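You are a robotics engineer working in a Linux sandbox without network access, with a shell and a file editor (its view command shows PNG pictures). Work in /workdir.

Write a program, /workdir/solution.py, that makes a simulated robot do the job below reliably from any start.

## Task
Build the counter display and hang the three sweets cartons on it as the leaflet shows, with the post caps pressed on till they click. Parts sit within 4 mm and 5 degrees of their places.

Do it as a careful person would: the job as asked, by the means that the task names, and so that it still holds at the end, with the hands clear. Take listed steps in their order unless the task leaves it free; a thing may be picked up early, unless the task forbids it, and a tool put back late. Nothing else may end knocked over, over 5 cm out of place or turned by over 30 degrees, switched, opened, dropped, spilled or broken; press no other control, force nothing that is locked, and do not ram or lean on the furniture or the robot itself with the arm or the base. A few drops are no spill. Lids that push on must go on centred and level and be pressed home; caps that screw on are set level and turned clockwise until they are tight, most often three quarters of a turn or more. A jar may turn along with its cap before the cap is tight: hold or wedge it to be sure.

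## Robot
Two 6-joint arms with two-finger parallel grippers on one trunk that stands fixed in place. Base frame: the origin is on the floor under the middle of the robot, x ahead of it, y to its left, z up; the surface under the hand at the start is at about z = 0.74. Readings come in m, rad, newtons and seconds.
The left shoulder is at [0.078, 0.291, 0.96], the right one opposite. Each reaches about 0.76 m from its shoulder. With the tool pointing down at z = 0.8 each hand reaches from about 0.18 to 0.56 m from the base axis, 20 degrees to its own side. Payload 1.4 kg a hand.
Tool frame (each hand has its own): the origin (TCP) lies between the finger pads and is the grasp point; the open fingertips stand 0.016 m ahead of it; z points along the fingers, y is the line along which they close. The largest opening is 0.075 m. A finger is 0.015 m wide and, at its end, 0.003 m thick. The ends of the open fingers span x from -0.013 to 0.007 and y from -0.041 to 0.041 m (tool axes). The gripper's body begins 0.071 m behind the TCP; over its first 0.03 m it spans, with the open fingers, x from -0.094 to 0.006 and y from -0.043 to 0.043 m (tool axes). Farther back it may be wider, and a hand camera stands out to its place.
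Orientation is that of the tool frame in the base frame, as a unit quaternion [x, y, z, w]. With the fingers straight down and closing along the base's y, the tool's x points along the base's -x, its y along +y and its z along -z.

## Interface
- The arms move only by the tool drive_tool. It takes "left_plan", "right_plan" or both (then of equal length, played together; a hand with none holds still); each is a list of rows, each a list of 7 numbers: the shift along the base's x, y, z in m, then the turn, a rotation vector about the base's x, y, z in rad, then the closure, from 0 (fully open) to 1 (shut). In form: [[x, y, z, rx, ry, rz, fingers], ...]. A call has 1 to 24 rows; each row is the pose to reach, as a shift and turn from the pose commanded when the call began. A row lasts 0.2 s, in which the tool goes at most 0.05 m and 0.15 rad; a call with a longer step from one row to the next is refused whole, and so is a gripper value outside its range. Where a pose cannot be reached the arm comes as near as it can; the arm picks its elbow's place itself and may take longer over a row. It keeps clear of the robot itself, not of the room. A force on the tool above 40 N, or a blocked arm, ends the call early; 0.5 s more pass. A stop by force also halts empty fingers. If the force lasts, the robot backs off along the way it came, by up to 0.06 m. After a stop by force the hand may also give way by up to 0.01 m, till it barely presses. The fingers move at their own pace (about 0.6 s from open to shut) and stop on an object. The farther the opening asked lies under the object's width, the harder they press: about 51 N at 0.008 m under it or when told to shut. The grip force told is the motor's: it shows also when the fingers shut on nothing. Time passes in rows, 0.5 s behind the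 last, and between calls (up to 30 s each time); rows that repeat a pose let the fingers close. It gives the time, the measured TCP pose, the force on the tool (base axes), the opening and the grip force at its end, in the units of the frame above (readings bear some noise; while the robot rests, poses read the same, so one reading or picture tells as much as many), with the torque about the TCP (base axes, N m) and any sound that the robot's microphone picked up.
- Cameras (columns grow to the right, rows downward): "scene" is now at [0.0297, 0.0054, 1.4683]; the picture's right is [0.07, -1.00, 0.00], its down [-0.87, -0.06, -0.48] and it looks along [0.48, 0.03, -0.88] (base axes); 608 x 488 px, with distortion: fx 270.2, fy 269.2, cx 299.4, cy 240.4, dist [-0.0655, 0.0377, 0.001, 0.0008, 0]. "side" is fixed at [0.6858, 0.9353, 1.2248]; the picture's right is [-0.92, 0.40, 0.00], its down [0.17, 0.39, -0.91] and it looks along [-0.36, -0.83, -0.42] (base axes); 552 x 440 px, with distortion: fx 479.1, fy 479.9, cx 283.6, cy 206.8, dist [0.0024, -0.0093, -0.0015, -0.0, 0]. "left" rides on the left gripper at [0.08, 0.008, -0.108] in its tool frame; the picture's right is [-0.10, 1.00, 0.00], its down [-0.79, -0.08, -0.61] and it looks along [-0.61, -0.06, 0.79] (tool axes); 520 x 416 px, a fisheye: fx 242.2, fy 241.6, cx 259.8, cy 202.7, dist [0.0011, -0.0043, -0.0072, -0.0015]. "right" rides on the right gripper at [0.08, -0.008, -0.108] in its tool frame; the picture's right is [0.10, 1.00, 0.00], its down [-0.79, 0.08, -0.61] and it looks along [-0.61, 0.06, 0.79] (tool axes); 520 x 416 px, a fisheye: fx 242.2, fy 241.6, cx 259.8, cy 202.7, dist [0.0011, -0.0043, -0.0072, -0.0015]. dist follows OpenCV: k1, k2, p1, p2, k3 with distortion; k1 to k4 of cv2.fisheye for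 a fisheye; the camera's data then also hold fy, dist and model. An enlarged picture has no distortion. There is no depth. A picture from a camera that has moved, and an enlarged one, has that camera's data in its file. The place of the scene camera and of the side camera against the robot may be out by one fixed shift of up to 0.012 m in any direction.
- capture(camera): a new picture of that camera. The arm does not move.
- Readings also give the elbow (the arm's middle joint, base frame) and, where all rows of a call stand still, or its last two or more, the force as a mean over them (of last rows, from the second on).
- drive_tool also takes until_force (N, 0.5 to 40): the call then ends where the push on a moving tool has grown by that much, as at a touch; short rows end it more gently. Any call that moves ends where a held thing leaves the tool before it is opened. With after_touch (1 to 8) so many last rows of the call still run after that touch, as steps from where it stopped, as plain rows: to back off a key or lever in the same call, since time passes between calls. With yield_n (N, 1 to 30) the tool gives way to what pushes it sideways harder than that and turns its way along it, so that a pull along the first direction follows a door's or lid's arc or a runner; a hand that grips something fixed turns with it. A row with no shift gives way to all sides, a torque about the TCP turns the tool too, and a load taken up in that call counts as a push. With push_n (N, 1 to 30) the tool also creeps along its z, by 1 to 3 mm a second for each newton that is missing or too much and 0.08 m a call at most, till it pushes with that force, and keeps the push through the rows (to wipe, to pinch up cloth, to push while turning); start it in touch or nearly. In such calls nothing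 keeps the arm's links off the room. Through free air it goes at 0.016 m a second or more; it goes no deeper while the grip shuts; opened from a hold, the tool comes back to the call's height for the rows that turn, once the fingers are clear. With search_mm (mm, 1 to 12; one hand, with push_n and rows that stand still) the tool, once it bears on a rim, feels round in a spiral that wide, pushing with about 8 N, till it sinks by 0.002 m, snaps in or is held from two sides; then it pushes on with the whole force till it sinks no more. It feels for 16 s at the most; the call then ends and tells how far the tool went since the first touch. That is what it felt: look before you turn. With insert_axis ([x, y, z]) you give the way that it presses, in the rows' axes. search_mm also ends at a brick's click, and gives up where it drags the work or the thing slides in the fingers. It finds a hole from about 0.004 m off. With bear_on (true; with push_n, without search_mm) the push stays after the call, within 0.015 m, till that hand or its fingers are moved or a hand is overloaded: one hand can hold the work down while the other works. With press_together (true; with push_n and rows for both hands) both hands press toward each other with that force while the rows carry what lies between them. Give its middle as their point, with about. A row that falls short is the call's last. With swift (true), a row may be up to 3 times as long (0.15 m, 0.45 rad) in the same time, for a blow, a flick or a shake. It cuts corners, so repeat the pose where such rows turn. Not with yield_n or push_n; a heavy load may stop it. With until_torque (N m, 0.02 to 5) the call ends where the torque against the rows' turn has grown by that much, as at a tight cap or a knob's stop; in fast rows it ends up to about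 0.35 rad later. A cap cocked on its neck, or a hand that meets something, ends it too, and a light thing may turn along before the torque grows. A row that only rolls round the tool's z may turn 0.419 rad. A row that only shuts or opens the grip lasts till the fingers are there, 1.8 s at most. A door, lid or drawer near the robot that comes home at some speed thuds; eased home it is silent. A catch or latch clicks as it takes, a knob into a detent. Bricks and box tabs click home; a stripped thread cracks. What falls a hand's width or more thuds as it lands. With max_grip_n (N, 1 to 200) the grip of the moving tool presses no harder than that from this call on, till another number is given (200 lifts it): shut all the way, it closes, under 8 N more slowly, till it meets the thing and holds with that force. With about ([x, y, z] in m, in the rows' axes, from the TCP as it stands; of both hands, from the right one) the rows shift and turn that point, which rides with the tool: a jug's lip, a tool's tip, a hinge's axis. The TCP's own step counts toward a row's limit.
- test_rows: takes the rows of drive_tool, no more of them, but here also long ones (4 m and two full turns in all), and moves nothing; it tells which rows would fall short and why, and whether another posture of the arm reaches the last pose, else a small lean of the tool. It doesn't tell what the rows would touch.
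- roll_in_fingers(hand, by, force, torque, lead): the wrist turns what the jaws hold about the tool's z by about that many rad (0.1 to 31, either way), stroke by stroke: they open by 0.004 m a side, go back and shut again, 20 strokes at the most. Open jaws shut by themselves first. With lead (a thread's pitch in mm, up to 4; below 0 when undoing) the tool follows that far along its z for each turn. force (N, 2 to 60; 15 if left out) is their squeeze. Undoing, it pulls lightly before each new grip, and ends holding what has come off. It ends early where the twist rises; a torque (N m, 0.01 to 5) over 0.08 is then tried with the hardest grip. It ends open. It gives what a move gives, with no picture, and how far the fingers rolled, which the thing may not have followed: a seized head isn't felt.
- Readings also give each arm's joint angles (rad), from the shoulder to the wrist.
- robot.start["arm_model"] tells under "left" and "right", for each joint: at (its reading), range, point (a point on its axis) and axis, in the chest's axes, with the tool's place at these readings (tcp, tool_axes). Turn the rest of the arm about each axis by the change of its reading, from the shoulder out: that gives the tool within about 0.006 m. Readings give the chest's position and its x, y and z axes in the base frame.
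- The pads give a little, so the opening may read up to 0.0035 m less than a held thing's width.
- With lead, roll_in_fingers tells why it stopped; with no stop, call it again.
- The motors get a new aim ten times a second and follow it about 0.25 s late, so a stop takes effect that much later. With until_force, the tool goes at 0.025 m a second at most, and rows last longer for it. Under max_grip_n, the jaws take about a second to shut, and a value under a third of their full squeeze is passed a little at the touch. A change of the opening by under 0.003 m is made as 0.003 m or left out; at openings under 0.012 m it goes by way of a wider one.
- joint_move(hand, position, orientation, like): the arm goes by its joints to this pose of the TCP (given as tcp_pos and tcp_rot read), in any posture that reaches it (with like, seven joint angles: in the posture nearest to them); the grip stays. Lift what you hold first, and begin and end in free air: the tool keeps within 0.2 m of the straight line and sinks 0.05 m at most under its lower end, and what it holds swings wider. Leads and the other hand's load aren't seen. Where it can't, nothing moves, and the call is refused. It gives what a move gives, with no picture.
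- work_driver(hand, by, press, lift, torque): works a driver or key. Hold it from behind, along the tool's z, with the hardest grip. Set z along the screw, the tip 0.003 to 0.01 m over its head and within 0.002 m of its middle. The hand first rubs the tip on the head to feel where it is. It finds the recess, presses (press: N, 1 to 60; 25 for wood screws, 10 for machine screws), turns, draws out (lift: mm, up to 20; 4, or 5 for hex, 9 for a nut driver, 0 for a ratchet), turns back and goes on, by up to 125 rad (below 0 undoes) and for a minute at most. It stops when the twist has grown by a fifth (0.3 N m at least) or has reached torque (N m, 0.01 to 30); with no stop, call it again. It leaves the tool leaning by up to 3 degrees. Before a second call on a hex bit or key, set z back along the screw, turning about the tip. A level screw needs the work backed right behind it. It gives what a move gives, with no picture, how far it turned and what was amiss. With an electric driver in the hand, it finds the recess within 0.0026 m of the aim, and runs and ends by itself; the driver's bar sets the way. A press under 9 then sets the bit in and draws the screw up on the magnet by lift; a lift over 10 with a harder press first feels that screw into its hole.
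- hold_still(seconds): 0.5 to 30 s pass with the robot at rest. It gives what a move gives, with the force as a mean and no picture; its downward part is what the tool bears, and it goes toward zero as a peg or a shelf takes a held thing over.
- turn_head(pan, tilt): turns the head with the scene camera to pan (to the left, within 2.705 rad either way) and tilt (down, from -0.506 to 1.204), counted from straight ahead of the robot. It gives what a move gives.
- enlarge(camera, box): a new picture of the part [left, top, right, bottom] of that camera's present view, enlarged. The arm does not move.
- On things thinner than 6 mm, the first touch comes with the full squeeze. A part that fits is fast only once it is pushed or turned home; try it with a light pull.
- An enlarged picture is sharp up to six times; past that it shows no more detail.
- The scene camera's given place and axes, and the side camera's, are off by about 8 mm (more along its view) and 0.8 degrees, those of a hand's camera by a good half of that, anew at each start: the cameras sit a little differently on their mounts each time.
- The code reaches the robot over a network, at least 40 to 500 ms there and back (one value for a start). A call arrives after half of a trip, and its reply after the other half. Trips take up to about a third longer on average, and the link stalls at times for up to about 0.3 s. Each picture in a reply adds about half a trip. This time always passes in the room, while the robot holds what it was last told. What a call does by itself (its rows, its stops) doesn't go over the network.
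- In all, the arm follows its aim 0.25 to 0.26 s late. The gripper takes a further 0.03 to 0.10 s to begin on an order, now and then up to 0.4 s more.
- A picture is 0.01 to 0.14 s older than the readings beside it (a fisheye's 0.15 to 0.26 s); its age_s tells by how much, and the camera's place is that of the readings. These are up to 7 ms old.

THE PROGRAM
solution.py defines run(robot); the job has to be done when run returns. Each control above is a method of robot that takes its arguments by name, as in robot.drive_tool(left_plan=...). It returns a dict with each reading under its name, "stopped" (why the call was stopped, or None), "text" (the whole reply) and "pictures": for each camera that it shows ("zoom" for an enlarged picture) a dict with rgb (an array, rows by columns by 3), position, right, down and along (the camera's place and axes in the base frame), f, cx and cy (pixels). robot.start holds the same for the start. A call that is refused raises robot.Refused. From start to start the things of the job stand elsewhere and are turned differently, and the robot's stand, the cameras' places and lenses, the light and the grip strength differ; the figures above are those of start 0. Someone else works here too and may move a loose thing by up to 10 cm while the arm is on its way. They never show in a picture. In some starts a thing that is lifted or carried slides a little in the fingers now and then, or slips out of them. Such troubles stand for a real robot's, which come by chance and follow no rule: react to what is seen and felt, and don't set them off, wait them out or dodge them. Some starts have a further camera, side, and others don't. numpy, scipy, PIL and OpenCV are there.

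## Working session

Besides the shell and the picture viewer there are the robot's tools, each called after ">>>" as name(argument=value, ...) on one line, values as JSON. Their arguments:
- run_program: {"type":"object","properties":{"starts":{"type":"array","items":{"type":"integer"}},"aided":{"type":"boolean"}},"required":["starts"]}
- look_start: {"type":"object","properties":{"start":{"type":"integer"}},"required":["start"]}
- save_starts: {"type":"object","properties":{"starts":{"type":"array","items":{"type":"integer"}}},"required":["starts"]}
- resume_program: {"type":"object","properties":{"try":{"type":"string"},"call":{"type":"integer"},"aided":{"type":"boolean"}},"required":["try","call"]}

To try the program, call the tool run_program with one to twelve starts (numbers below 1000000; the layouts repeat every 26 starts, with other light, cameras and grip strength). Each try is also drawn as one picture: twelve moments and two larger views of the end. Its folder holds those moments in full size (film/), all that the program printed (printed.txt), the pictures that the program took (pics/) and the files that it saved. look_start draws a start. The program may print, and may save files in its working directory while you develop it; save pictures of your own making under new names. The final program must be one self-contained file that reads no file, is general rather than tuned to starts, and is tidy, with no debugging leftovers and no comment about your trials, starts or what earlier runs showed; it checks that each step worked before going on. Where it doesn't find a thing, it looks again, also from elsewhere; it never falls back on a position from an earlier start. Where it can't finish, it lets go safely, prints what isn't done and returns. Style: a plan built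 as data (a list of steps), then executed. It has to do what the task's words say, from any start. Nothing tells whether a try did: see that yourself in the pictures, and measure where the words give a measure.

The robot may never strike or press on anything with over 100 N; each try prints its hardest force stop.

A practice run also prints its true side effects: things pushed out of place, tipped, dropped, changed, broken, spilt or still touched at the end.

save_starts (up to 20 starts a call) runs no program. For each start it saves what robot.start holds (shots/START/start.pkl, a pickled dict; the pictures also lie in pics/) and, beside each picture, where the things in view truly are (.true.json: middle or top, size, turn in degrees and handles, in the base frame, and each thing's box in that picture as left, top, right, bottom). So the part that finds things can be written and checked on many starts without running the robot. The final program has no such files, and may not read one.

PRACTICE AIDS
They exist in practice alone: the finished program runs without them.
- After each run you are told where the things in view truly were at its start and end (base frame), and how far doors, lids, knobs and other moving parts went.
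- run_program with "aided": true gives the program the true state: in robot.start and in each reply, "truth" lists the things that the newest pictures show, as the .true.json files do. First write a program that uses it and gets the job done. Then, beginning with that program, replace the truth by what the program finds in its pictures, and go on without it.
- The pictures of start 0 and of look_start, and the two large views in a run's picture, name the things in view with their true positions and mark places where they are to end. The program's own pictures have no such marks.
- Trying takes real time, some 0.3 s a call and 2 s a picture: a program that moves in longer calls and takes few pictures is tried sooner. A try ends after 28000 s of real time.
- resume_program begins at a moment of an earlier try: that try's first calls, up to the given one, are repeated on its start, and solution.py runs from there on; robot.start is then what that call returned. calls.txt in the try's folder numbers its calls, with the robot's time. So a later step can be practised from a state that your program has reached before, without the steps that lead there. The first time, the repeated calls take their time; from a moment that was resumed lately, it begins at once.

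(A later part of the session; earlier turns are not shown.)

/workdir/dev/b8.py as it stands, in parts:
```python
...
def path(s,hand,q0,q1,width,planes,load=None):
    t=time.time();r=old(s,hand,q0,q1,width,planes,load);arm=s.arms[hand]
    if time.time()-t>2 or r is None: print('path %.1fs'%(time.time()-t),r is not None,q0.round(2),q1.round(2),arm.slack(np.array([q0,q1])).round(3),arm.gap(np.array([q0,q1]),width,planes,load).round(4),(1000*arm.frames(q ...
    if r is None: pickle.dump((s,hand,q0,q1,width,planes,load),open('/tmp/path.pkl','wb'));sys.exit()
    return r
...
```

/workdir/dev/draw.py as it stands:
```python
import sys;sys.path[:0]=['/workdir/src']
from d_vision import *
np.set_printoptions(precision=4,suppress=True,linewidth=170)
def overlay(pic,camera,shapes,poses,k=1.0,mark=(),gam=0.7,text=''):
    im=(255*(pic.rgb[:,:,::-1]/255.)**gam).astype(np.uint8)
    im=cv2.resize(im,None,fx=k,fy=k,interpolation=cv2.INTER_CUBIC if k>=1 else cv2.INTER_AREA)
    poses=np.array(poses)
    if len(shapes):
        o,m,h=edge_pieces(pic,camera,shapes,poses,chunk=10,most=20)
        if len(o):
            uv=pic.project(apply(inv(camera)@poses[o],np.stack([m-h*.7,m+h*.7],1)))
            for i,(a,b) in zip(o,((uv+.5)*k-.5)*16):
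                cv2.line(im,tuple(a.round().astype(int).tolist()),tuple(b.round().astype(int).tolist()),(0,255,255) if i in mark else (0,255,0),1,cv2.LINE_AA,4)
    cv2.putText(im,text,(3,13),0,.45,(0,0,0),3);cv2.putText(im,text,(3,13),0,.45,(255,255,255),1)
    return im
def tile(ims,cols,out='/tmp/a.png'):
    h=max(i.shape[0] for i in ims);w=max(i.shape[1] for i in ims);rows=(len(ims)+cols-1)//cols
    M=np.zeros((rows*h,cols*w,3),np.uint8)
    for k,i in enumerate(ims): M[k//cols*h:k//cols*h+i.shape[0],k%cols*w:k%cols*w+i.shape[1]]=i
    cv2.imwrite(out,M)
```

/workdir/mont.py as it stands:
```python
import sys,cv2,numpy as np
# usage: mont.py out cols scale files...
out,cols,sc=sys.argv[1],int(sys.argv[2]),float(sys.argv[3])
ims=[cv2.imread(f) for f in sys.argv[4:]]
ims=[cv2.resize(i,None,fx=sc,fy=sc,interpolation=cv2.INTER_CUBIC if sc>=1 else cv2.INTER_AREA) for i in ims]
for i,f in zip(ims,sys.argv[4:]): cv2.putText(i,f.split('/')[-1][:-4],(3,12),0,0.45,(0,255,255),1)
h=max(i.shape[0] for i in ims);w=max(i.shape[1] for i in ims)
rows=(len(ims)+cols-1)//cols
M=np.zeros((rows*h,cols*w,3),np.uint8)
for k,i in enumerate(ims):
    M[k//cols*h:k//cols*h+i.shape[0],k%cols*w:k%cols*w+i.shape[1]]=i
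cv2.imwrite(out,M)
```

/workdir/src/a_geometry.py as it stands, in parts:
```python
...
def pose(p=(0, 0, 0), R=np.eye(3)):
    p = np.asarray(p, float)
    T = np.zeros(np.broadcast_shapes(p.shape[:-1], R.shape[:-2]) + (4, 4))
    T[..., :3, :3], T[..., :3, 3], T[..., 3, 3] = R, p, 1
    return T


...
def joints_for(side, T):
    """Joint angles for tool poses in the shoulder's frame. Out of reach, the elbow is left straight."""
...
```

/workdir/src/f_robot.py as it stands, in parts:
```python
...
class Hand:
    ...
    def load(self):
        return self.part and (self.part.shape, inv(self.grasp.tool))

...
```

View /tmp/a.png

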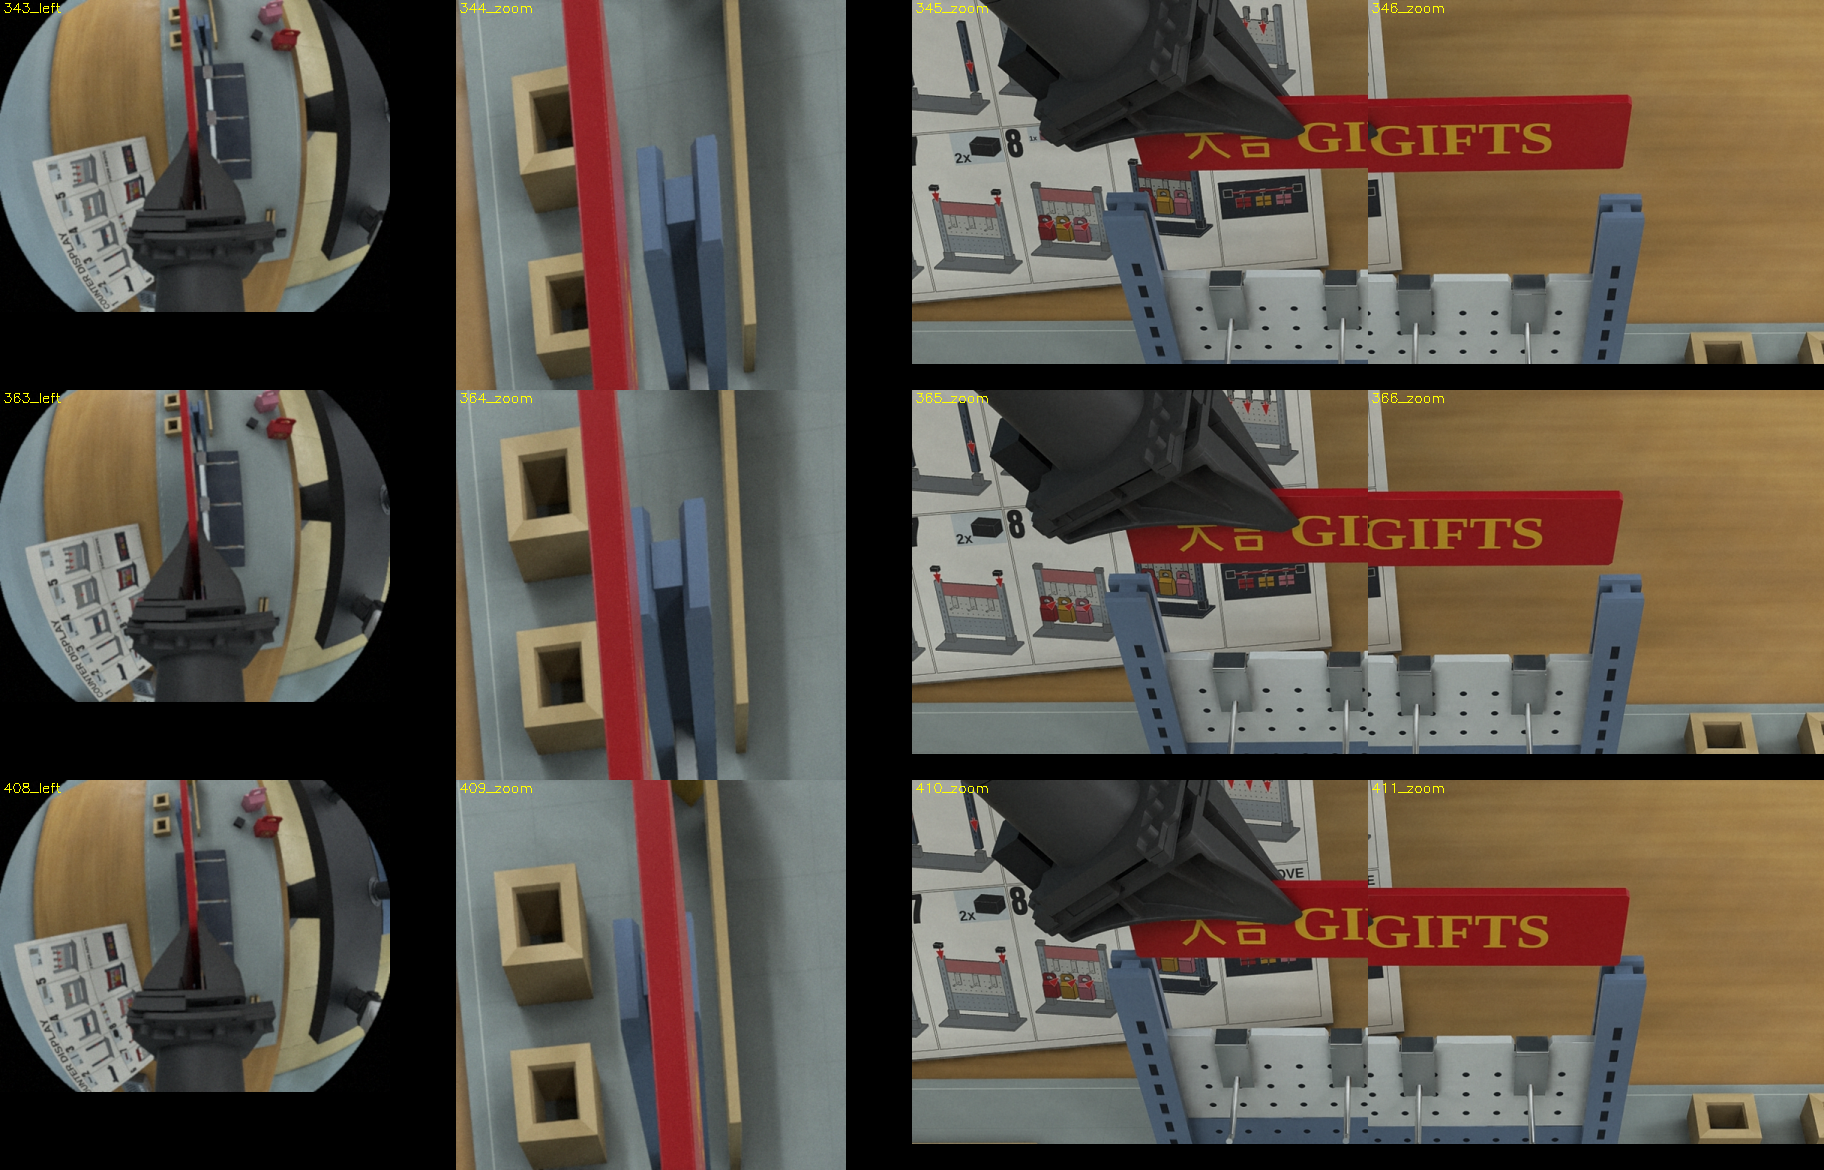

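```bash
cd /workdir/runs/021_start1000/pics; python3 ../../../mont.py /tmp/a.png 7 0.5 340_zoom.png 344_zoom.png 352_zoom.png 364_zoom.png 372_zoom.png 383_zoom.png 390_zoom.png 402_zoom.png 409_zoom.png 419_zoom.png 429_zoom.png 439_zoom.png 445_zoom.png 454_zoom.png 339_left.png 343_left.png 351_left.png 363_left.png 371_left.png 382_left.png 389_left.png; python3 - <<'E'
import json,numpy as np
for n in (339,343,351,363,371,382,389,401,408,418,428,438,444,453):
    j=json.load(open(f'{n}_left.json')); print(n,np.round(j['position'],4),np.round(j['along'],3),np.round(j['right'],3))
E
```

```text
339 [0.3386 0.3721 0.9596] [ 0.066  0.149 -0.987] [-0.998 -0.002 -0.067]
343 [0.4888 0.0525 1.2078] [ 0.113  0.076 -0.991] [-0.994  0.01  -0.112]
351 [0.484  0.0545 1.2039] [ 0.06   0.084 -0.995] [-0.998  0.002 -0.06 ]
363 [0.4867 0.0543 1.2051] [ 0.081  0.087 -0.993] [-0.997 -0.001 -0.082]
371 [0.4848 0.0563 1.2016] [ 0.048  0.076 -0.996] [-0.999  0.004 -0.048]
382 [0.4881 0.0569 1.208 ] [ 0.094  0.061 -0.994] [-0.996  0.01  -0.093]
389 [0.4848 0.0587 1.2028] [ 0.045  0.076 -0.996] [-0.999 -0.005 -0.045]
401 [0.4898 0.0574 1.2063] [ 0.084  0.068 -0.994] [-0.996 -0.002 -0.084]
408 [0.4852 0.0645 1.204 ] [ 0.022  0.02  -1.   ] [-1.     0.01  -0.022]
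418 [0.4877 0.0647 1.2043] [ 0.041  0.031 -0.999] [-0.999  0.004 -0.041]
428 [0.4859 0.0637 1.2062] [ 0.052  0.018 -0.998] [-0.999  0.011 -0.051]
438 [0.484  0.0654 1.205 ] [ 0.047  0.019 -0.999] [-0.999  0.009 -0.047]
444 [0.4874 0.0721 1.2051] [ 0.05  -0.01  -0.999] [-0.999  0.008 -0.05 ]
453 [0.487  0.0733 1.2066] [ 0.06  -0.012 -0.998] [-0.998  0.001 -0.06 ]
```

View /tmp/a.png

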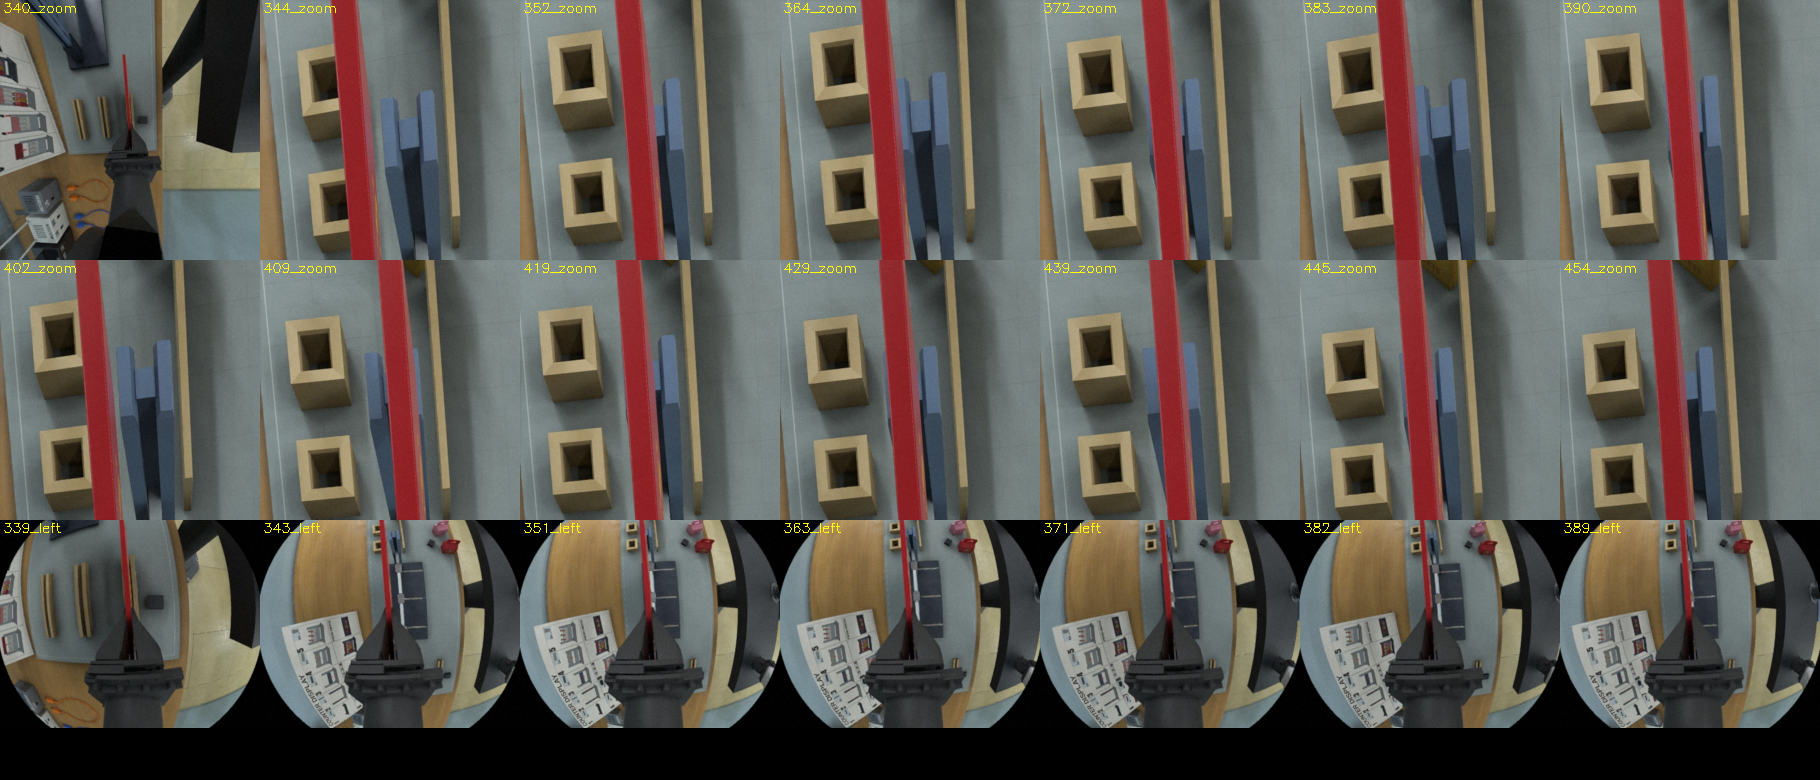

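```bash
cd /workdir; sed -n 1,147p src/a_geometry.py | grep -v '^$' | head -150
```

```text
"""Builds the counter display of the leaflet and hangs the three sweets cartons on it.
All planning is done in the kit frame: origin under the middle of the stand's foot, on the mat,
x away from the robot, z up. Parts are measured in mm and kept in m.
"""
import collections
import contextlib
import copy
import functools
import itertools
from dataclasses import dataclass, replace
import cv2
import numpy as np
from numpy.lib.stride_tricks import sliding_window_view
from scipy.linalg import block_diag
from scipy.spatial import ConvexHull
from scipy.spatial.transform import Rotation
# ---------------------------------------------------------------- geometry
X, Y, Z = np.eye(3)
MM = 0.001
DEG = np.pi / 180
HANDS = ("left", "right")
norm = np.linalg.norm
def unit(v):
    return np.asarray(v, float) / norm(v, axis=-1, keepdims=True)
def ramp(value, none, full):
    return np.clip((value - none) / (full - none), 0, 1)
def rot(axis, angle):
    """Turn about a unit axis; an array of angles gives an array of matrices."""
    K = np.array([[0, -axis[2], axis[1]], [axis[2], 0, -axis[0]], [-axis[1], axis[0], 0]], float)
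    a = np.asarray(angle, float)[..., None, None]
    return np.eye(3) + np.sin(a) * K + (1 - np.cos(a)) * (K @ K)
def pose(p=(0, 0, 0), R=np.eye(3)):
    p = np.asarray(p, float)
    T = np.zeros(np.broadcast_shapes(p.shape[:-1], R.shape[:-2]) + (4, 4))
    T[..., :3, :3], T[..., :3, 3], T[..., 3, 3] = R, p, 1
    return T
def at(x=0, y=0, z=0, R=np.eye(3)):
    return pose(np.array([x, y, z]) * MM, R)
def turn(axis, degrees):
    return pose(R=rot(axis, np.asarray(degrees) * DEG))
def inv(T):
    R = np.swapaxes(T[..., :3, :3], -1, -2)
    return pose(-(R @ T[..., :3, 3:])[..., 0], R)
def apply(T, P):
    P = np.asarray(P, float)
    shift = T[..., :3, 3] if P.ndim == 1 else T[..., None, :3, 3]
    return P @ np.swapaxes(T[..., :3, :3], -1, -2) + shift
def twist(d):
    return pose(d[..., :3], Rotation.from_rotvec(d[..., 3:]).as_matrix())
def untwist(T):
    return np.concatenate([T[..., :3, 3], Rotation.from_matrix(T[..., :3, :3]).as_rotvec()], -1)
def step_between(A, B):
    """Shift and turn from pose A to pose B, in the outer frame's axes."""
    return untwist(pose(B[..., :3, 3] - A[..., :3, 3], B[..., :3, :3] @ np.swapaxes(A[..., :3, :3], -1, -2)))
def sigmas(shift_mm, turn_deg):
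    return np.r_[np.ones(3) * shift_mm * MM, np.ones(3) * turn_deg * DEG]
def straight(A, B, shift=0.02, angle=0.12):
    """Poses on the straight way from A to B, with B but without A."""
    d = step_between(A, B)
    n = int(max(norm(d[:3]) / shift, norm(d[3:]) / angle)) + 1
    D = twist(d * np.arange(1, n + 1)[:, None] / n)
    return pose(A[:3, 3] + D[:, :3, 3], D[:, :3, :3] @ A[:3, :3])
# ---------------------------------------------------------------- arms
DOWN = np.diag([-1.0, 1, -1])
JOINT_LOW = np.array([-2.583, -1.5359, 0.035, -1.5359, 0.035, -2.0595])
JOINT_HIGH = np.array([3.019, 2.0595, 3.054, 1.5359, 3.1067, 2.0595])
UPPER, FOREARM, WRIST = 0.264, np.array([0.245, 0, 0.06]), 0.074
FORE_ANGLE = np.arctan2(FOREARM[2], FOREARM[0])
WRIST_TO_TCP = np.array([0.044, 0, 0.1663])
STIFFNESS = np.array([350, 350, 300, 12.5, 13.5, 13.5])     # N m per rad
PARKED = np.array([-1.1, -0.05, 1.55, 1.35, np.pi / 2, 0])
def links(side, q):
    """Frames of the six links in the shoulder's frame; the last is the tool's. side: 1 left, -1 right."""
    q = np.moveaxis(q, -1, 0)
    steps = (pose(R=rot(Z, -side * q[0])),
             pose([0.02, 0, 0], rot(Y, q[1])),
             pose([0, 0, UPPER], rot(Y, q[2] - np.pi / 2)),
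             pose(FOREARM, rot(Y, q[3] - np.pi / 2)),
             pose([0, 0, -WRIST], rot(X, side * (q[4] - np.pi / 2))),
             pose(R=rot(Z, side * q[5]) @ DOWN) @ pose(WRIST_TO_TCP))
    return list(itertools.accumulate(steps, np.matmul))
def joints_for(side, T):
    """Joint angles for tool poses in the shoulder's frame. Out of reach, the elbow is left straight."""
    R = T[..., :3, :3]
    W = T[..., :3, 3] - R @ WRIST_TO_TCP
    azimuth = np.arctan2(W[..., 1], W[..., 0])
    R = rot(Z, -azimuth) @ R
    pitch, yaw = np.arctan2(R[..., 0, 2], -R[..., 2, 2]), np.arcsin(np.clip(R[..., 1, 2], -1, 1))
    out = np.hypot(W[..., 0], W[..., 1]) - 0.02 - WRIST * np.sin(pitch)
    up = W[..., 2] + WRIST * np.cos(pitch)
    far = np.hypot(out, up)
    shoulder = np.arctan2(out, up) - np.arccos(np.clip((UPPER**2 + far**2 - FOREARM @ FOREARM) / (2 * UPPER * far), -1, 1))
    lean = FORE_ANGLE - np.arctan2(up - UPPER * np.cos(shoulder), out - UPPER * np.sin(shoulder))
    M = rot(X, -yaw) @ rot(Y, pitch) @ R @ DOWN
    return np.stack([-side * azimuth, shoulder, lean - shoulder + np.pi / 2, np.pi / 2 - pitch - lean,
                     np.pi / 2 + side * yaw, side * np.arctan2(M[..., 1, 0], M[..., 0, 0])], -1)
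def gravity_load(side, q):
    """Torque of the arm's own weight about each joint."""
    F = links(side, q)
    masses = ((1, 1.2, [0, 0, 0.13]), (2, 1.0, [0.12, 0, 0.05]), (3, 0.45, [0.01, 0, -0.06]),
              (4, 0.4, [0, 0, -0.035]), (5, 0.6, [-0.04, 0, -0.085]))
    axes = (-side * Z, F[1][:3, 1], F[2][:3, 1], F[3][:3, 1], side * F[4][:3, 0], side * F[4][:3, 2])
    load = np.zeros(6)
    for link, mass, centre in masses:
        for j in range(link + 1):
            r = apply(F[link], centre) - F[min(j, 4)][:3, 3]
            load[j] += 9.81 * mass * (r[0] * axes[j][1] - r[1] * axes[j][0])
    return load
```

```bash
cd /workdir; sed -n 1,330p src/c_planning.py | grep -v '^$'
```

```text
from b_shapes import *  # DEV
# ---------------------------------------------------------------- grasps
@dataclass
class Grasps:
    """Ways to hold a part, as parallel arrays."""
    tool: np.ndarray    # the tool's pose in the part's frame
    width: np.ndarray
    force: np.ndarray
    cost: np.ndarray
    hand: np.ndarray    # index into HANDS
    leeway: np.ndarray  # how much of the safety margins may be used up, once the grasp has been taken
    def __getitem__(self, i):
        return Grasps(*(a[i] for a in vars(self).values()))
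    def __len__(self):
        return len(self.cost)
    def some(self, count, rng):
        """At most count of them: half are the cheapest, the others are drawn by lot."""
        order = np.argsort(self.cost)
        rng.shuffle(order[count // 2:])
        return self[order[:count]]
    def also(self, other):
        return Grasps(*(np.concatenate(pair) for pair in zip(vars(self).values(), vars(other).values())))
    @property
    def skew(self):
        """The angle between the pads and the faces of the part that they hold."""
        return np.arccos(np.abs(self.tool[..., :3, 1]).max(-1).clip(0, 1))
    def plus(self, cost):
        """Those that have a finite further cost, with that added."""
        return replace(self, cost=self.cost + cost)[np.isfinite(self.cost + cost)]
def pinches(point, axis, width, force, cost=0.0, depth=8, step=15, tilt=0):
    """Grasps that close along axis with the pads' middle at point, from all sides and either way round."""
    first = np.roll(axis, 1)
    frames = [rot(axis, a * DEG) @ np.array([np.cross(s * axis, first), s * axis, first]).T
              for a in range(0, 360, step) for s in (1, -1)]
    return [(at(*point) @ turn(Y, tilt) @ pose(R=R) @ at(-1, 0, -depth), width * MM, force, cost) for R in frames]
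def panel_pinches(height):
    rows = [p for y in (0, 30, -30, 60, -60) for p in pinches((0, y, height - 14), X, 6, 50, abs(y) / 100)]
    if height < 75:
        for y, tilt in itertools.product((0, 30, -30), (0, 7, -7, 14, -14)):
            width = height * np.cos(tilt * DEG) + 6 * abs(np.sin(tilt * DEG))
            rows += [p for p in pinches((0, y, height / 2), Z, width, 25, abs(y) / 60 + abs(tilt) / 20, depth=2, tilt=tilt)
                     if abs(p[0][1, 2]) < 0.55]
    else:
        for y, lean, half in itertools.product((35, -35), range(-90, 91, 10), (0, 180)):
            R = rot(Z, half * DEG) @ rot(Y, -lean * DEG) @ DOWN
            edge = ((-3 if half else 3, y, 77.8), (-7, 0, -13)) if lean > 0 else ((0, y, 77.8), (5 if lean else -1, 0, -16))
            rows.append((at(*edge[0], R=R) @ at(*edge[1]), 49 * MM, 50, abs(lean - 80) / 60))
    return rows
def hook_pinches():
    """By the peg, best at a slant from which the hand's camera still sees the hook's plate, or by the top."""
    by_peg = [(at(z=-30) @ turn(X, roll) @ T, width, force, cost + abs(roll) / 40 + 3 * ramp(T[0, 2], 0.68, 0.45))
              for x in (-22, -29, -36) for roll in (0, 30, -30, 60, -60, 90)
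              for T, width, force, cost in pinches((x, 0, -0.5), Y, 4, 50, -(x + 22) / 30, depth=7, step=15 if roll else 5)]
    return by_peg + pinches((0, 0, -5), X, 13.4, 50, 0.3, step=10)
PINCHES = {
    "post": lambda: [p for z in range(25, 230, 20) for axis, width in ((Y, 24), (X, 20))
                     for p in pinches((0, 0, z), axis, width, 50, abs(z - 125) / 100, depth=5)],
    "plain": lambda: panel_pinches(70),
    "notched": lambda: panel_pinches(85),
    "sign": lambda: panel_pinches(50),
    "hook": hook_pinches,
    "cap": lambda: [p for z in (7.5, 9.5, 11) for axis, width in ((Y, 29), (X, 25))
                    for p in pinches((0, 0, z), axis, width, 30, z / 15 - 0.5, depth=10, step=10)],
    "carton": lambda: [p for z in (22, 38) for x in (0, 8, -8) for p in pinches((x, 0, z), Y, 52, 12, abs(x) / 30, depth=6, step=10)]
    + [p for p in pinches((0, 0, 36), X, 34, 12, 0.5, depth=6, step=10)]
    + [p for p in pinches((0, 0, 90), X, 3, 15, 1.0, depth=8) if p[0][2, 2] < -0.7],
}
# Blocks (mm) within the parts that the fingers can close on: the axes to close along, the skew (degrees) and force they bear.
BLOCKS = {
    "post": [((span(10), span(12), (50, 200)), (0, 1), 15, 50)],
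    "plain": [((span(3), span(80), (0, 70)), (0, 2, 2), 15, 30)],
    "notched": [((span(3), span(110), (0, 75)), (0,), 10, 50), *[((span(3), span(24.5, y), (77, 85)), (1,), 8, 50) for y in (35, -35)]],
    "sign": [((span(3), span(80), (0, 50)), (0, 2, 2), 15, 30)],
    "hook": [(((-6.7, -3.7), span(10), (-40, 0)), (0, 1), 15, 30), ((span(6.7), span(10), (-17, 4)), (0, 1), 25, 30),
             (((-50, -10), span(2), span(2, -30)), (1, 2), 45, 50)],
    "cap": [((span(12.5), span(14.5), (0, 15)), (0, 1, 0, 1, 2), 40, 20)],
    "carton": [((span(17), span(26), (0, 52)), (0, 1, 1), 28, 12), ((span(1.5), span(24), (68, 96)), (0,), 15, 15)],
}
def random_grasps(kind, rng, n):
    """Grasps anywhere on the part's blocks and from any side, also askew."""
    blocks = [(np.array(size).T * MM, np.eye(3)[k], skew, force) for size, axes, skew, force in BLOCKS[kind] for k in axes]
    pick = rng.integers(len(blocks), size=n)
    size, axis, skew, force = (np.array(a)[pick] for a in zip(*blocks))
    skew = skew * DEG * rng.random(n)
    extent = size[:, 1] - size[:, 0]
    shift = (extent - 6 * MM).clip(0) * rng.uniform(-0.5, 0.5, (n, 3)) * (1 - axis)
    y = rng.choice([-1, 1], (n, 1)) * unit(axis + np.tan(skew)[:, None] * unit(np.cross(axis, rng.normal(size=(n, 3)))))
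    z = unit(np.cross(y, rng.normal(size=(n, 3))))
    tool = pose(size.mean(1) + shift, np.stack([np.cross(y, z), y, z], -1)) @ pose(rng.uniform([-3, 0, -12], [1, 0, -5], (n, 3)) * MM)
    width = np.minimum((np.abs(y) * extent).sum(1), (extent * axis).sum(1) / np.cos(skew) + 0.015 * np.tan(skew))
    cost = 2 + 5 * skew + norm(size.mean(1) + shift - SHAPES[kind].centre, axis=1) / SHAPES[kind].radius
    return Grasps(tool, width, force, cost, rng.integers(2, size=n), 0 * cost)[width < OPEN - 4 * MM]
def hand_gap(T, width, planes):
    return np.min([gap(shape, poses, planes) for shape, poses in hand_bodies(T, width)], axis=0)
def lowest(bodies):
    """The height of the lowest point of shapes at their poses."""
    return np.min([(T[..., 2, :3] @ shape.corners.T).min(-1) + T[..., 2, 3] - shape.pad for shape, T in bodies], axis=0)
def fitting(kind, grasps):
    """Those grasps in which nothing but the pads touches the part."""
    return grasps[hand_gap(grasps.tool, grasps.width + 4 * MM, SHAPES[kind].planes) > 0.5 * MM]
def all_grasps(kind):
    tool, width, force, cost = (np.array(a * 2) for a in zip(*PINCHES[kind]()))
    return fitting(kind, Grasps(tool, width, force, cost, np.arange(len(cost)) // (len(cost) // 2), 0 * cost))
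def fingertip_presses(point):
    """Tool poses with the lowest corner of the shut fingertips on a point (mm), the steepest being the cheapest."""
    lean, heading, roll = (a.ravel() for a in np.meshgrid(range(0, 61, 10), range(0, 360, 20), range(0, 360, 45)))
    R = rot(Z, heading * DEG) @ rot(Y, lean * DEG) @ rot(Z, roll * DEG) @ DOWN
    tips = np.array(rect((-5, 7), span(3), 16)) * MM
    weight = np.exp(-R[:, 2] @ tips.T / MM)
    tool = at(*point) @ pose(R=R) @ pose(-weight @ tips / weight.sum(1, keepdims=True))
    fit = R[:, 2, 0] < np.sin(35 * DEG)
    tool, cost = np.tile(tool[fit], (2, 1, 1)), np.tile(lean[fit] / 30, 2)
    return Grasps(tool, 0 * cost, 0 * cost, cost, np.arange(len(cost)) // fit.sum(), 0 * cost)
def opening(width):
    return np.clip(width + 0.013, 0.016, OPEN)
# ---------------------------------------------------------------- parts and their seats
@dataclass
class Seat:
    """A place where a part stays by itself, with the way out of it as shifts (mm) from there."""
    name: str
    pose: np.ndarray
    way: tuple
    cost: float = 0.0
    mates: tuple = ()   # the seats of the parts that make this one
    mouth: float = 0    # how far (mm) above the seat the part first meets a rim that it has to pass
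    def poses(self):
        leaning = self.pose @ HOOK_LEAN if self.way == HOOK_WAY else self.pose
        return [self.pose] + [at(*shift) @ leaning for shift in self.way]
@dataclass(eq=False)
class Part:
    name: str
    kind: str
    pose: np.ndarray
    seat: Seat = None
    colour: str = None
    clicked: bool = False
    belief: float = 0.0     # how strongly the pictures have shown that a cap is the way round that its pose says
    missed: tuple = ()      # the spots at which a close look did not find it
    @property
    def shape(self):
        return SHAPES[self.kind]
    @property
    def middle(self):
        return apply(self.pose, self.shape.centre)
    def lay(self, T, seat=None):
        self.pose, self.seat = T, seat or resting(T)
    def lose(self):
        self.pose, self.seat, self.belief = None, None, 0.0
def up(*heights):
    return tuple((0, 0, z) for z in heights)
# A hook goes on with its top leaning toward the board, so that its lip is sure to pass behind.
HOOK_WAY, HOOK_LEAN = ((0, 0, 26), (-12, 0, 32)), at(0.8, 0, -17) @ turn(Y, 4.5) @ at(z=17)
PEG_WAY = ((0, 0, 7), (-12, 0, 7), (-22, 0, 12), (-42, 0, 12))
SEAT_LIST = [
    Seat("mat", at(), ()),
    *[Seat(f"holder {i}", at(x, y, 0), up(50), mouth=30) for i, (x, y) in enumerate(HOLDERS)],
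    *[Seat(f"rack {kind}", at(x, RACK_Y, 0), up(37), mouth=17) for kind, x in RACKS.items()],
    *[Seat(f"rail {i}", at(0, y, RAIL_TOP), HOOK_WAY, mouth=17) for i, y in enumerate(RAIL_Y)],
    *[Seat(f"socket {i}", at(POST_X, s * POST_Y, 10), up(50), mates=("mat",), mouth=35) for i, s in enumerate((1, -1))],
    *[Seat(f"grooves {kind}", at(POST_X, 0, z), up(POST_TOP + 12 - z), mates=("socket 0", "socket 1"), mouth=POST_TOP - z)
      for kind, z in (("plain", 45), ("notched", 115), ("sign", 200))],
    *[Seat(f"notch {i}", at(POST_X, y, 192), HOOK_WAY, mates=("grooves notched",), mouth=17) for i, y in enumerate(NOTCHES)],
    *[Seat(f"top {i}", at(POST_X, s * POST_Y, POST_TOP - 8), up(20), mates=(f"socket {i}",), mouth=8) for i, s in enumerate((1, -1))],
    *[Seat(f"peg {i}", at(POST_X - 37, y, 76), PEG_WAY, mates=(f"notch {i}",)) for i, y in enumerate(NOTCHES)],
]
SEATS = {seat.name: seat for seat in SEAT_LIST}
def resting(T, cost=0.0):
    return Seat("table", T, up(35), cost)
def dropped(shape, xy, R):
    """Poses with the shape's middle over xy, lowered until it touches the table, the mat or what is fixed on it."""
    T = pose(np.c_[xy, np.zeros(len(xy))], R) @ pose(-shape.centre)
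    P = apply(T, np.vstack([shape.corners, shape.points[::3]]))
    floor = np.full(P.shape[:2], TABLE_Z * MM)
    for hull in MAT.hulls + STANDS.hulls + FOOT.hulls:
        low, high = hull.min(0), hull.max(0)
        if (xy.min(0) - shape.radius < high[:2]).all() and (xy.max(0) + shape.radius > low[:2]).all():
            floor = np.maximum(floor, np.where(((P[..., :2] > low[:2]) & (P[..., :2] < high[:2])).all(-1), high[2], -1))
    T[:, 2, 3] += (floor - P[..., 2]).max(1)
    return T
def half_turn(axis, z=0):
    return at(z=z) @ turn(axis, 180) @ at(z=-z)
SAME = {kind: [np.eye(4), half_turn(Z)] for kind in SHAPES}
SAME["hook"] = [np.eye(4)]
SAME["post"] += [half_turn(X, 125), half_turn(Y, 125)]
TURNED_OVER = half_turn(X, 7.6)     # of a cap
TELLING_SIDE = {"hook": Y, "cap": Z}
SET_DOWN = {"cap": [at(), at(z=12.5) @ turn(Y, 90) @ at(z=-7.5), at(z=14.5) @ turn(X, 90) @ at(z=-7.5)],
            "carton": [at(), at(z=17) @ turn(Y, 90) @ at(z=-40)]}
TAKES = {"foot": ("mat",), "post": ("holder", "socket"), "hook": ("rail", "notch"), "cap": ("top",), "carton": ("peg",),
         **{kind: (f"rack {kind}", f"grooves {kind}") for kind in RACKS}}
LANE = Shape(solid(box((-250, 0), span(50), (-60, 150))), spacing=1000)
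def same_pose(part, A, B, shift, angle):
    """Whether two poses put the part, or the part turned so that it looks the same, in one place."""
    centre = pose(part.shape.centre)
    steps = np.array([step_between(A @ same @ centre, B @ centre) for same in SAME[part.kind]])
    return ((norm(steps[:, :3], axis=1) < shift) & (norm(steps[:, 3:], axis=1) < angle)).any()
def variants(kind, seat):
    """The seat for each way round that the part may sit in it. A panel may be let go a little above its end."""
    drops = (0, 14, 24) if seat.name.startswith("grooves") else (0,)
    return [replace(seat, pose=at(z=d) @ seat.pose @ same, way=tuple((x, y, z - d) for x, y, z in seat.way), cost=seat.cost + d / 20, mouth=seat.mouth - d)
            for d in drops for same in SAME[kind]]
# ---------------------------------------------------------------- what an arm can do
class Arm:
    """An arm's true kinematics in the kit frame, as far as the pictures have shown them."""
    def __init__(self, name, kit):
        self.name, self.side = name, 1 if name == "left" else -1
        self.shoulder = pose([0.06, 0.3 * self.side, 0.96])
        self.base = inv(kit) @ self.shoulder
        self.offset = np.zeros(6)
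    def solve(self, T):
        return joints_for(self.side, inv(self.base) @ T)
    def frames(self, q):
        return [self.base @ F for F in links(self.side, q)]
    def slack(self, q):
        """How far joint angles stay from their limits and from the straight elbow."""
        read = q - self.offset
        room = np.minimum(read - JOINT_LOW, JOINT_HIGH - read)
        room[..., 2] = np.minimum((np.minimum(q, read)[..., 2] - FORE_ANGLE - 0.1) / 2, 2.6 - read[..., 2])
        return room.min(-1)
    def bodies(self, q, width):
        F = self.frames(q)
        return list(zip(LIMBS, F)) + hand_bodies(F[-1], width)
    def gap(self, q, width, planes, load=None):
        """Clearance at each posture q; load: a held shape and its pose in the tool's frame."""
        bodies = self.bodies(q, width)[1:]
        if load:
            bodies.append((load[0], bodies[3][1] @ load[1]))
        with_shoulder = np.concatenate([planes, planes_of([(LIMBS[0], self.base)])])
        told = self.shoulder @ np.array(links(self.side, q - self.offset))
        return np.min([gap(shape, T, with_shoulder if k > 1 else planes) for k, (shape, T) in enumerate(bodies)]
                      + [gap(shape, T, GUARD.planes) for shape, T in [(LIMBS[3], told[3]), *hand_bodies(told[-1], width)]], axis=0)
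# ---------------------------------------------------------------- choosing grasps
REGRASP = 3.0
LEAST_SLACK = 0.03
BACK_SHIFTS = [rot(Y, a * DEG) @ (-Z * d * MM) for a, d in ((0, 45), (35, 45), (-35, 45), (0, 75), (70, 45), (0, 30), (-70, 45))]
def poses_of(seats):
    return np.array([seat.pose for seat in seats]).reshape(-1, 4, 4)
def hopeful(costs, count):
    """The indices of the lowest finite costs."""
    return np.argsort(costs)[:min(np.isfinite(costs).sum(), count)]
@dataclass
class Leg:
    """What to do with a held part: put it into a seat, or hold it out in the air for the other hand's grasp."""
    cost: float
    grasp: Grasps
    seat: Seat
    taker: Grasps = None
    final: bool = False
class World:
    """The arms, the parts and the furniture."""
```

```bash
cd /workdir; cat > /tmp/q.py <<'E'
import sys,json; sys.path.insert(0,'/workdir/src'); sys.path.insert(0,'/workdir/dev')
from d_vision import *
import numpy as np
P='/workdir/runs/021_start1000/pics/'
def told(n):
    j=json.load(open(P+f'{n}_left.json')); return pose(j['position'],np.array([j['right'],j['down'],j['along']]).T)
mount=pose([0.08,0.008,-0.108],np.array([[-0.10,1,0],[-0.79,-0.08,-0.61],[-0.61,-0.06,0.79]]).T)
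U,_,V=np.linalg.svd(mount[:3,:3]); mount[:3,:3]=U@V
sh=pose([0.06,0.3,0.96])
for n in (339,343,351,363,371,382,389,401,408,418,428,438,444,453,465,477):
    T=told(n)@inv(mount)
    q=joints_for(1,inv(sh)@T); print(n,q.round(3),(JOINT_HIGH-q).min().round(3),(q-JOINT_LOW).min().round(3),T[:3,3].round(4),T[:3,2].round(2))
E
python3 /tmp/q.py; cat runs/022_start1000/trace.txt | sed -n '/grooves sign/,/top 0/p' | cut -c1-190 | head -30
```

```text
339 [-0.651  0.596  1.89   0.932  1.134  0.943] 0.604 1.099 [0.3475 0.3898 0.8264] [ 0.06 -0.49 -0.87]
343 [0.255 0.703 0.709 1.466 1.037 1.955] 0.07 0.674 [0.504  0.0604 1.0743] [ 0.09 -0.55 -0.83]
351 [0.255 0.667 0.778 1.479 1.033 1.966] 0.057 0.743 [0.4921 0.0635 1.0698] [ 0.05 -0.54 -0.84]
363 [0.253 0.679 0.752 1.472 1.041 1.966] 0.063 0.717 [0.4977 0.0637 1.0712] [ 0.07 -0.54 -0.84]
371 [0.25  0.669 0.788 1.48  1.021 1.96 ] 0.056 0.753 [0.4913 0.0642 1.0673] [ 0.04 -0.55 -0.83]
382 [0.247 0.694 0.731 1.471 1.015 1.949] 0.065 0.696 [0.5008 0.0627 1.0741] [ 0.07 -0.56 -0.82]
389 [0.246 0.66  0.799 1.478 1.021 1.966] 0.058 0.764 [0.4909 0.0666 1.0685] [ 0.04 -0.55 -0.83]
401 [0.246 0.691 0.739 1.469 1.022 1.961] 0.067 0.704 [0.5012 0.0643 1.0723] [ 0.07 -0.56 -0.83]
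408 [0.234 0.662 0.82  1.475 0.957 1.946] 0.061 0.785 [0.4882 0.0648 1.0694] [ 0.01 -0.6  -0.8 ]
418 [0.232 0.671 0.799 1.47  0.973 1.948] 0.066 0.764 [0.4933 0.0665 1.0698] [ 0.03 -0.59 -0.81]
428 [0.235 0.664 0.812 1.453 0.962 1.945] 0.083 0.777 [0.4929 0.0637 1.0717] [ 0.04 -0.6  -0.8 ]
438 [0.233 0.646 0.844 1.443 0.962 1.945] 0.093 0.809 [0.4904 0.0657 1.0705] [ 0.03 -0.6  -0.8 ]
444 [0.218 0.652 0.851 1.428 0.932 1.933] 0.108 0.816 [0.4941 0.0684 1.0707] [ 0.03 -0.62 -0.78]
453 [0.216 0.639 0.869 1.409 0.932 1.939] 0.12 0.834 [0.4952 0.0693 1.0723] [ 0.05 -0.62 -0.78]
465 [0.225 0.649 0.857 1.429 0.938 1.939] 0.107 0.822 [0.4921 0.0662 1.0695] [ 0.03 -0.61 -0.79]
477 [0.163 0.618 0.943 1.408 0.921 1.872] 0.128 0.886 [0.4934 0.0927 1.0616] [ 0.04 -0.62 -0.78]
[293 479/520] leg sign 1.0 right at [2.0, -36.0, 40.0] z [-0.0, 0.87, -0.5] w6 -> grooves sign [25.0, 0.0, 200.0]
[294 484/523]       miss r 13 [-0.6, 1.0, 0.1] [-0.1, -0.3, -0.5] dq [0.26, -0.9, 1.52, -1.55, 0.62, 0.83]
[299 484/528] look064 r m0.58/963 cam[-0.9 -1.1 -0.0 0.1 0.0 0.2] | sign q0.73 d[-0.0 -0.4 -0.3 -0.3 -0.1 -0.0] ERR[1.0, 0.4, -0.7] yaw0 tilt 0/0 | post q0.62 d[-0.0 0.1 0.0 -0.0 0.1 0.4] ER
[300 487/530]       miss r 2 [0.2, -1.0, -0.1] [0.1, 0.2, 0.0] dq [-0.16, 0.22, -0.35, 0.45, -0.21, -0.17]
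[301 489/531]       miss r 4 [-0.1, -1.3, -1.6] [-0.1, 0.8, -0.0] dq [-0.18, 0.49, -0.58, 0.91, -0.23, -0.09]
[301 489/531] probe 13.4
[302 492/535]    drive right 5 {'until_force': 10} F [1.1, -0.1, 2.3] w 0.0051 55.2 
[302 492/535]       miss r 5 [2.0, -0.9, 1.3] [0.2, 0.0, -0.0] dq [-0.24, 0.38, -0.8, 0.51, -0.26, -0.17]
[302 492/535] entered 1.7
[304 495/537]       miss r 7 [1.0, 0.2, -0.8] [0.2, 0.2, 0.0] dq [-0.07, 0.34, -0.24, -0.03, -0.27, 0.05]
[307 495/539] look065 r m0.58/460 cam[-0.9 -1.4 2.3 0.0 0.2 0.2] | sign q0.59 d[-0.7 0.1 0.2 -0.1 -0.6 -0.2] ERR[0.2, 0.1, -0.4] yaw-0 tilt 0/0
[307 495/540] sits sign [-0.7  0.   0.2 -0.1 -0.6 -0.2]
[307 495/540] STATE 8 call 307
[308 495/541] leg cap 2.9 left at [2.0, 0.0, 21.0] z [-0.34, 0.0, -0.94] w29 -> top 0 [25.0, 120.0, 252.0]
```

```bash
cd /workdir/dev; cat st.py; cat tracing.py | head -90
```

```text
import sys,pickle,time;sys.path[:0]=['/workdir/src','/workdir/dev']
from g_job import *
np.set_printoptions(precision=3,suppress=True,linewidth=160)
def state(run,k):
    job=pickle.load(open('/workdir/runs/%s/state_%s.pkl'%(run,k),'rb'))[0]
    if not hasattr(job.world,'failures'): job.world.failures=[]
    job.world.seed=getattr(job.world,'seed',0)
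    return job
import glob,json
def replies(run):
    with open('/workdir/runs/%s/replies.pkl'%run,'rb') as f:
        while True:
            try: yield pickle.load(f)
            except EOFError: return
def pics(run,lo,hi):
    """{call: (camera, Picture)}"""
    want={n:p for n,c,a,r,p in replies(run) if p and lo<=n<=hi};out={}
    files=[(f,json.load(open(f))) for f in sorted(glob.glob('/workdir/runs/%s/pics/*.json'%run)) if 'true' not in f]
    for n,p in want.items():
        (cam,d),=p.items()
        m=[f for f,j in files if f.endswith(cam+'.json') and abs(j['f']-d['f'])<.2 and abs(j['cx']-d['cx'])<.2 and np.allclose(j['position'],d['position'],atol=2e-4) and abs(j['age_s']-d['age_s'])<.002]
        if m: out[n]=cam,Picture(dict(d,rgb=cv2.imread(m[0][:-4]+'png')[...,::-1].copy()))
    return out
import sys,os,time,pickle,copy
from draw import *
NAMES={'post':'grooved post','plain':'plain pegboard','notched':'notched pegboard','sign':'header sign','hook':'display hook','cap':'post cap','carton':'sweets carton','foot':'stand foot'}
class Trace:
    def __init__(s): s.n=0;s.k=0;s.t0=time.time();s.truth=[];s.K=None;s.f=None;s.t=0
    def say(s,*a):
        if s.f is None: s.f=open('trace.txt','a',buffering=1)
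        print('[%d %.0f/%.0f]'%(s.n,s.t,time.time()-s.t0),*a,file=s.f)
    def call(s,rig,control,args,reply):
        s.n+=1;s.t=reply.get('time_s',s.t)
        with open('replies.pkl','ab') as f: pickle.dump((s.n,control,args,{k:v for k,v in reply.items() if k!='pictures'},{c:{k:v for k,v in d.items() if k!='rgb'} for c,d in reply.get('pictures',{}).items()}),f)
        if reply.get('truth'):
            s.truth=reply['truth']
            if s.K is None:
                c=[t['centre'] for t in s.truth if t['name']=='plain pegboard']
                if c: s.K=pose([c[0][0]+.03,c[0][1]-.315,.749])
        if control=='drive_tool':
            h='left' if 'left_plan' in args else 'right';o={k:v for k,v in args.items() if 'plan' not in k}
            snd=[l for l in reply['text'].split('\n') if 'sound' in l.lower() or 'heard' in l.lower()]
            snd+=[l[:150] for l in reply['text'].split('\n') if 'out of reach' in l]
            if o or reply['stopped'] or snd: s.say('   drive',h,len(args[h+'_plan']),o,'F',reply[h+'_force'],'w',reply[h+'_width'],reply[h+'_finger_force'],reply['stopped'] or '',*snd)
    def drove(s,hand,postures,options):
        s.last=step_between(hand.arm.frames(postures[-1])[-1],hand.arm.frames(hand.joints)[-1])
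        s.say('      miss',hand.name[0],len(postures),(s.last[:3]*1000).round(1).tolist(),(s.last[3:]/DEG).round(1).tolist(),'dq',((hand.joints-postures[-1])/DEG).round(2).tolist())
    def err(s,part):
        if s.K is None or part.pose is None: return ''
        c=apply(part.pose,part.shape.centre+([0,0,0] if part.kind!='foot' else [0,0,-.0016]))
        ts=[t for t in s.truth if NAMES[part.kind] in t['name'] and 'tilt' in t]
        if not ts: return ''
        t=min(ts,key=lambda t:norm(apply(inv(s.K),t['centre'])-c))
        yaw=(np.arctan2(part.pose[1,1],part.pose[0,1])/DEG-t['yaw']+90)%180-90
        return 'ERR%s yaw%.0f tilt %.0f/%d'%((1000*(c-apply(inv(s.K),t['centre']))).round(1).tolist(),yaw,np.arccos(part.pose[2,2].clip(-1,1))/DEG,t['tilt'])
    def look(s,rig,hand,pics,cameras,shapes,poses,found,fit,doubts,quality):
        s.k+=1;sd=np.sqrt(np.diag(np.linalg.inv(fit.information)))
        u=np.array([1e3]*3+[57.3]*3);f=lambda v:'['+' '.join('%.1f'%a for a in v*u)+']'
        out='look%03d %s m%.2f/%d cam%s'%(s.k,hand.name[0],fit.match.mean() if len(fit.match) else 0,len(fit.match),f(fit.x[:6]))
        for k,p in enumerate(doubts): out+=' | %s q%.2f d%s %s'%(p.kind,quality[p],f(fit.x[12+6*k:18+6*k]),s.err(p))
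        s.say(out);os.makedirs('looks',exist_ok=True)
        tile([overlay(p,c,shapes,found,1,range(len(doubts)),text='%d'%s.k) for p,c in zip(pics,cameras)],len(pics),'looks/%03d.jpg'%s.k)
        light=[]
        for p in pics: q=copy.copy(p);q.smooth=None;light.append(q)
        pickle.dump(dict(pics=light,cameras=cameras,poses=poses,found=found,kinds=[p.kind for p in doubts],doubts=list(doubts.values()),hand=hand.index,read=hand.read,tool=hand.tool,width=hand.reading('width'),
            world=[(p.kind,p.pose,p.seat and p.seat.name,p.colour) for p in rig.world.parts],truth=s.truth,K=s.K,mat=rig.mat,mount=hand.calibration.mount,joints=[h.joints for h in rig.hands],bases=[h.arm.base for h in rig.hands],kit=rig.world.kit),open('looks/%03d.pkl'%s.k,'wb'))
    def found(s,job,part,score=None,views=()):
        import e_finding
        s.say('found',part.name,None if part.pose is None else (1000*apply(part.pose,part.shape.centre)).round().tolist(),s.err(part),' '.join('v%.2f m%.2f(t%.0f)'%(d[2],d[1],np.arccos(d[4][2,2].clip(-1,1))/DEG) for d in sorted(e_finding.DEBUG,key=lambda d:-d[0]*d[1])[:3]))
        best=sorted(e_finding.DEBUG,key=lambda d:-d[0]*d[1])[:1]
        for d in best:
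            os.makedirs('looks',exist_ok=True);s.k+=1
            tile([overlay(v.pic,v.camera,[part.shape],[d[4]],1,[0],text='%d'%s.k) for v in d[5]],len(d[5]),'looks/%03d.jpg'%s.k)
        e_finding.DEBUG.clear()
    def leg(s,job,part,leg):
        if leg is None: return s.say('leg',part.name,None)
        g=leg.grasp;s.say('leg',part.name,'%.1f'%leg.cost,HANDS[g.hand],'at',(1000*g.tool[:3,3]).round().tolist(),'z',g.tool[:3,2].round(2).tolist(),'w%.0f'%(g.width*1000),'->',leg.seat.name,(1000*leg.seat.pose[:3,3]).round().tolist())
    def save(s,job,name):
        robot=job.rig.robot;job.rig.robot=None;reply=job.rig.reply;job.rig.reply=None;earlier=job.eyes.earlier;job.eyes.earlier={}
        pickle.dump((job,s.K,s.n),open('state_%s.pkl'%name,'wb'));job.rig.robot=robot;job.rig.reply=reply;job.eyes.earlier=earlier;s.say('STATE',name,'call',s.n)
    def load(s,robot,path):
        job,s.K,s.n=pickle.load(open(path,'rb'));job.rig.robot=robot;job.rig.reply=robot.start;return job
TRACE=Trace()
```

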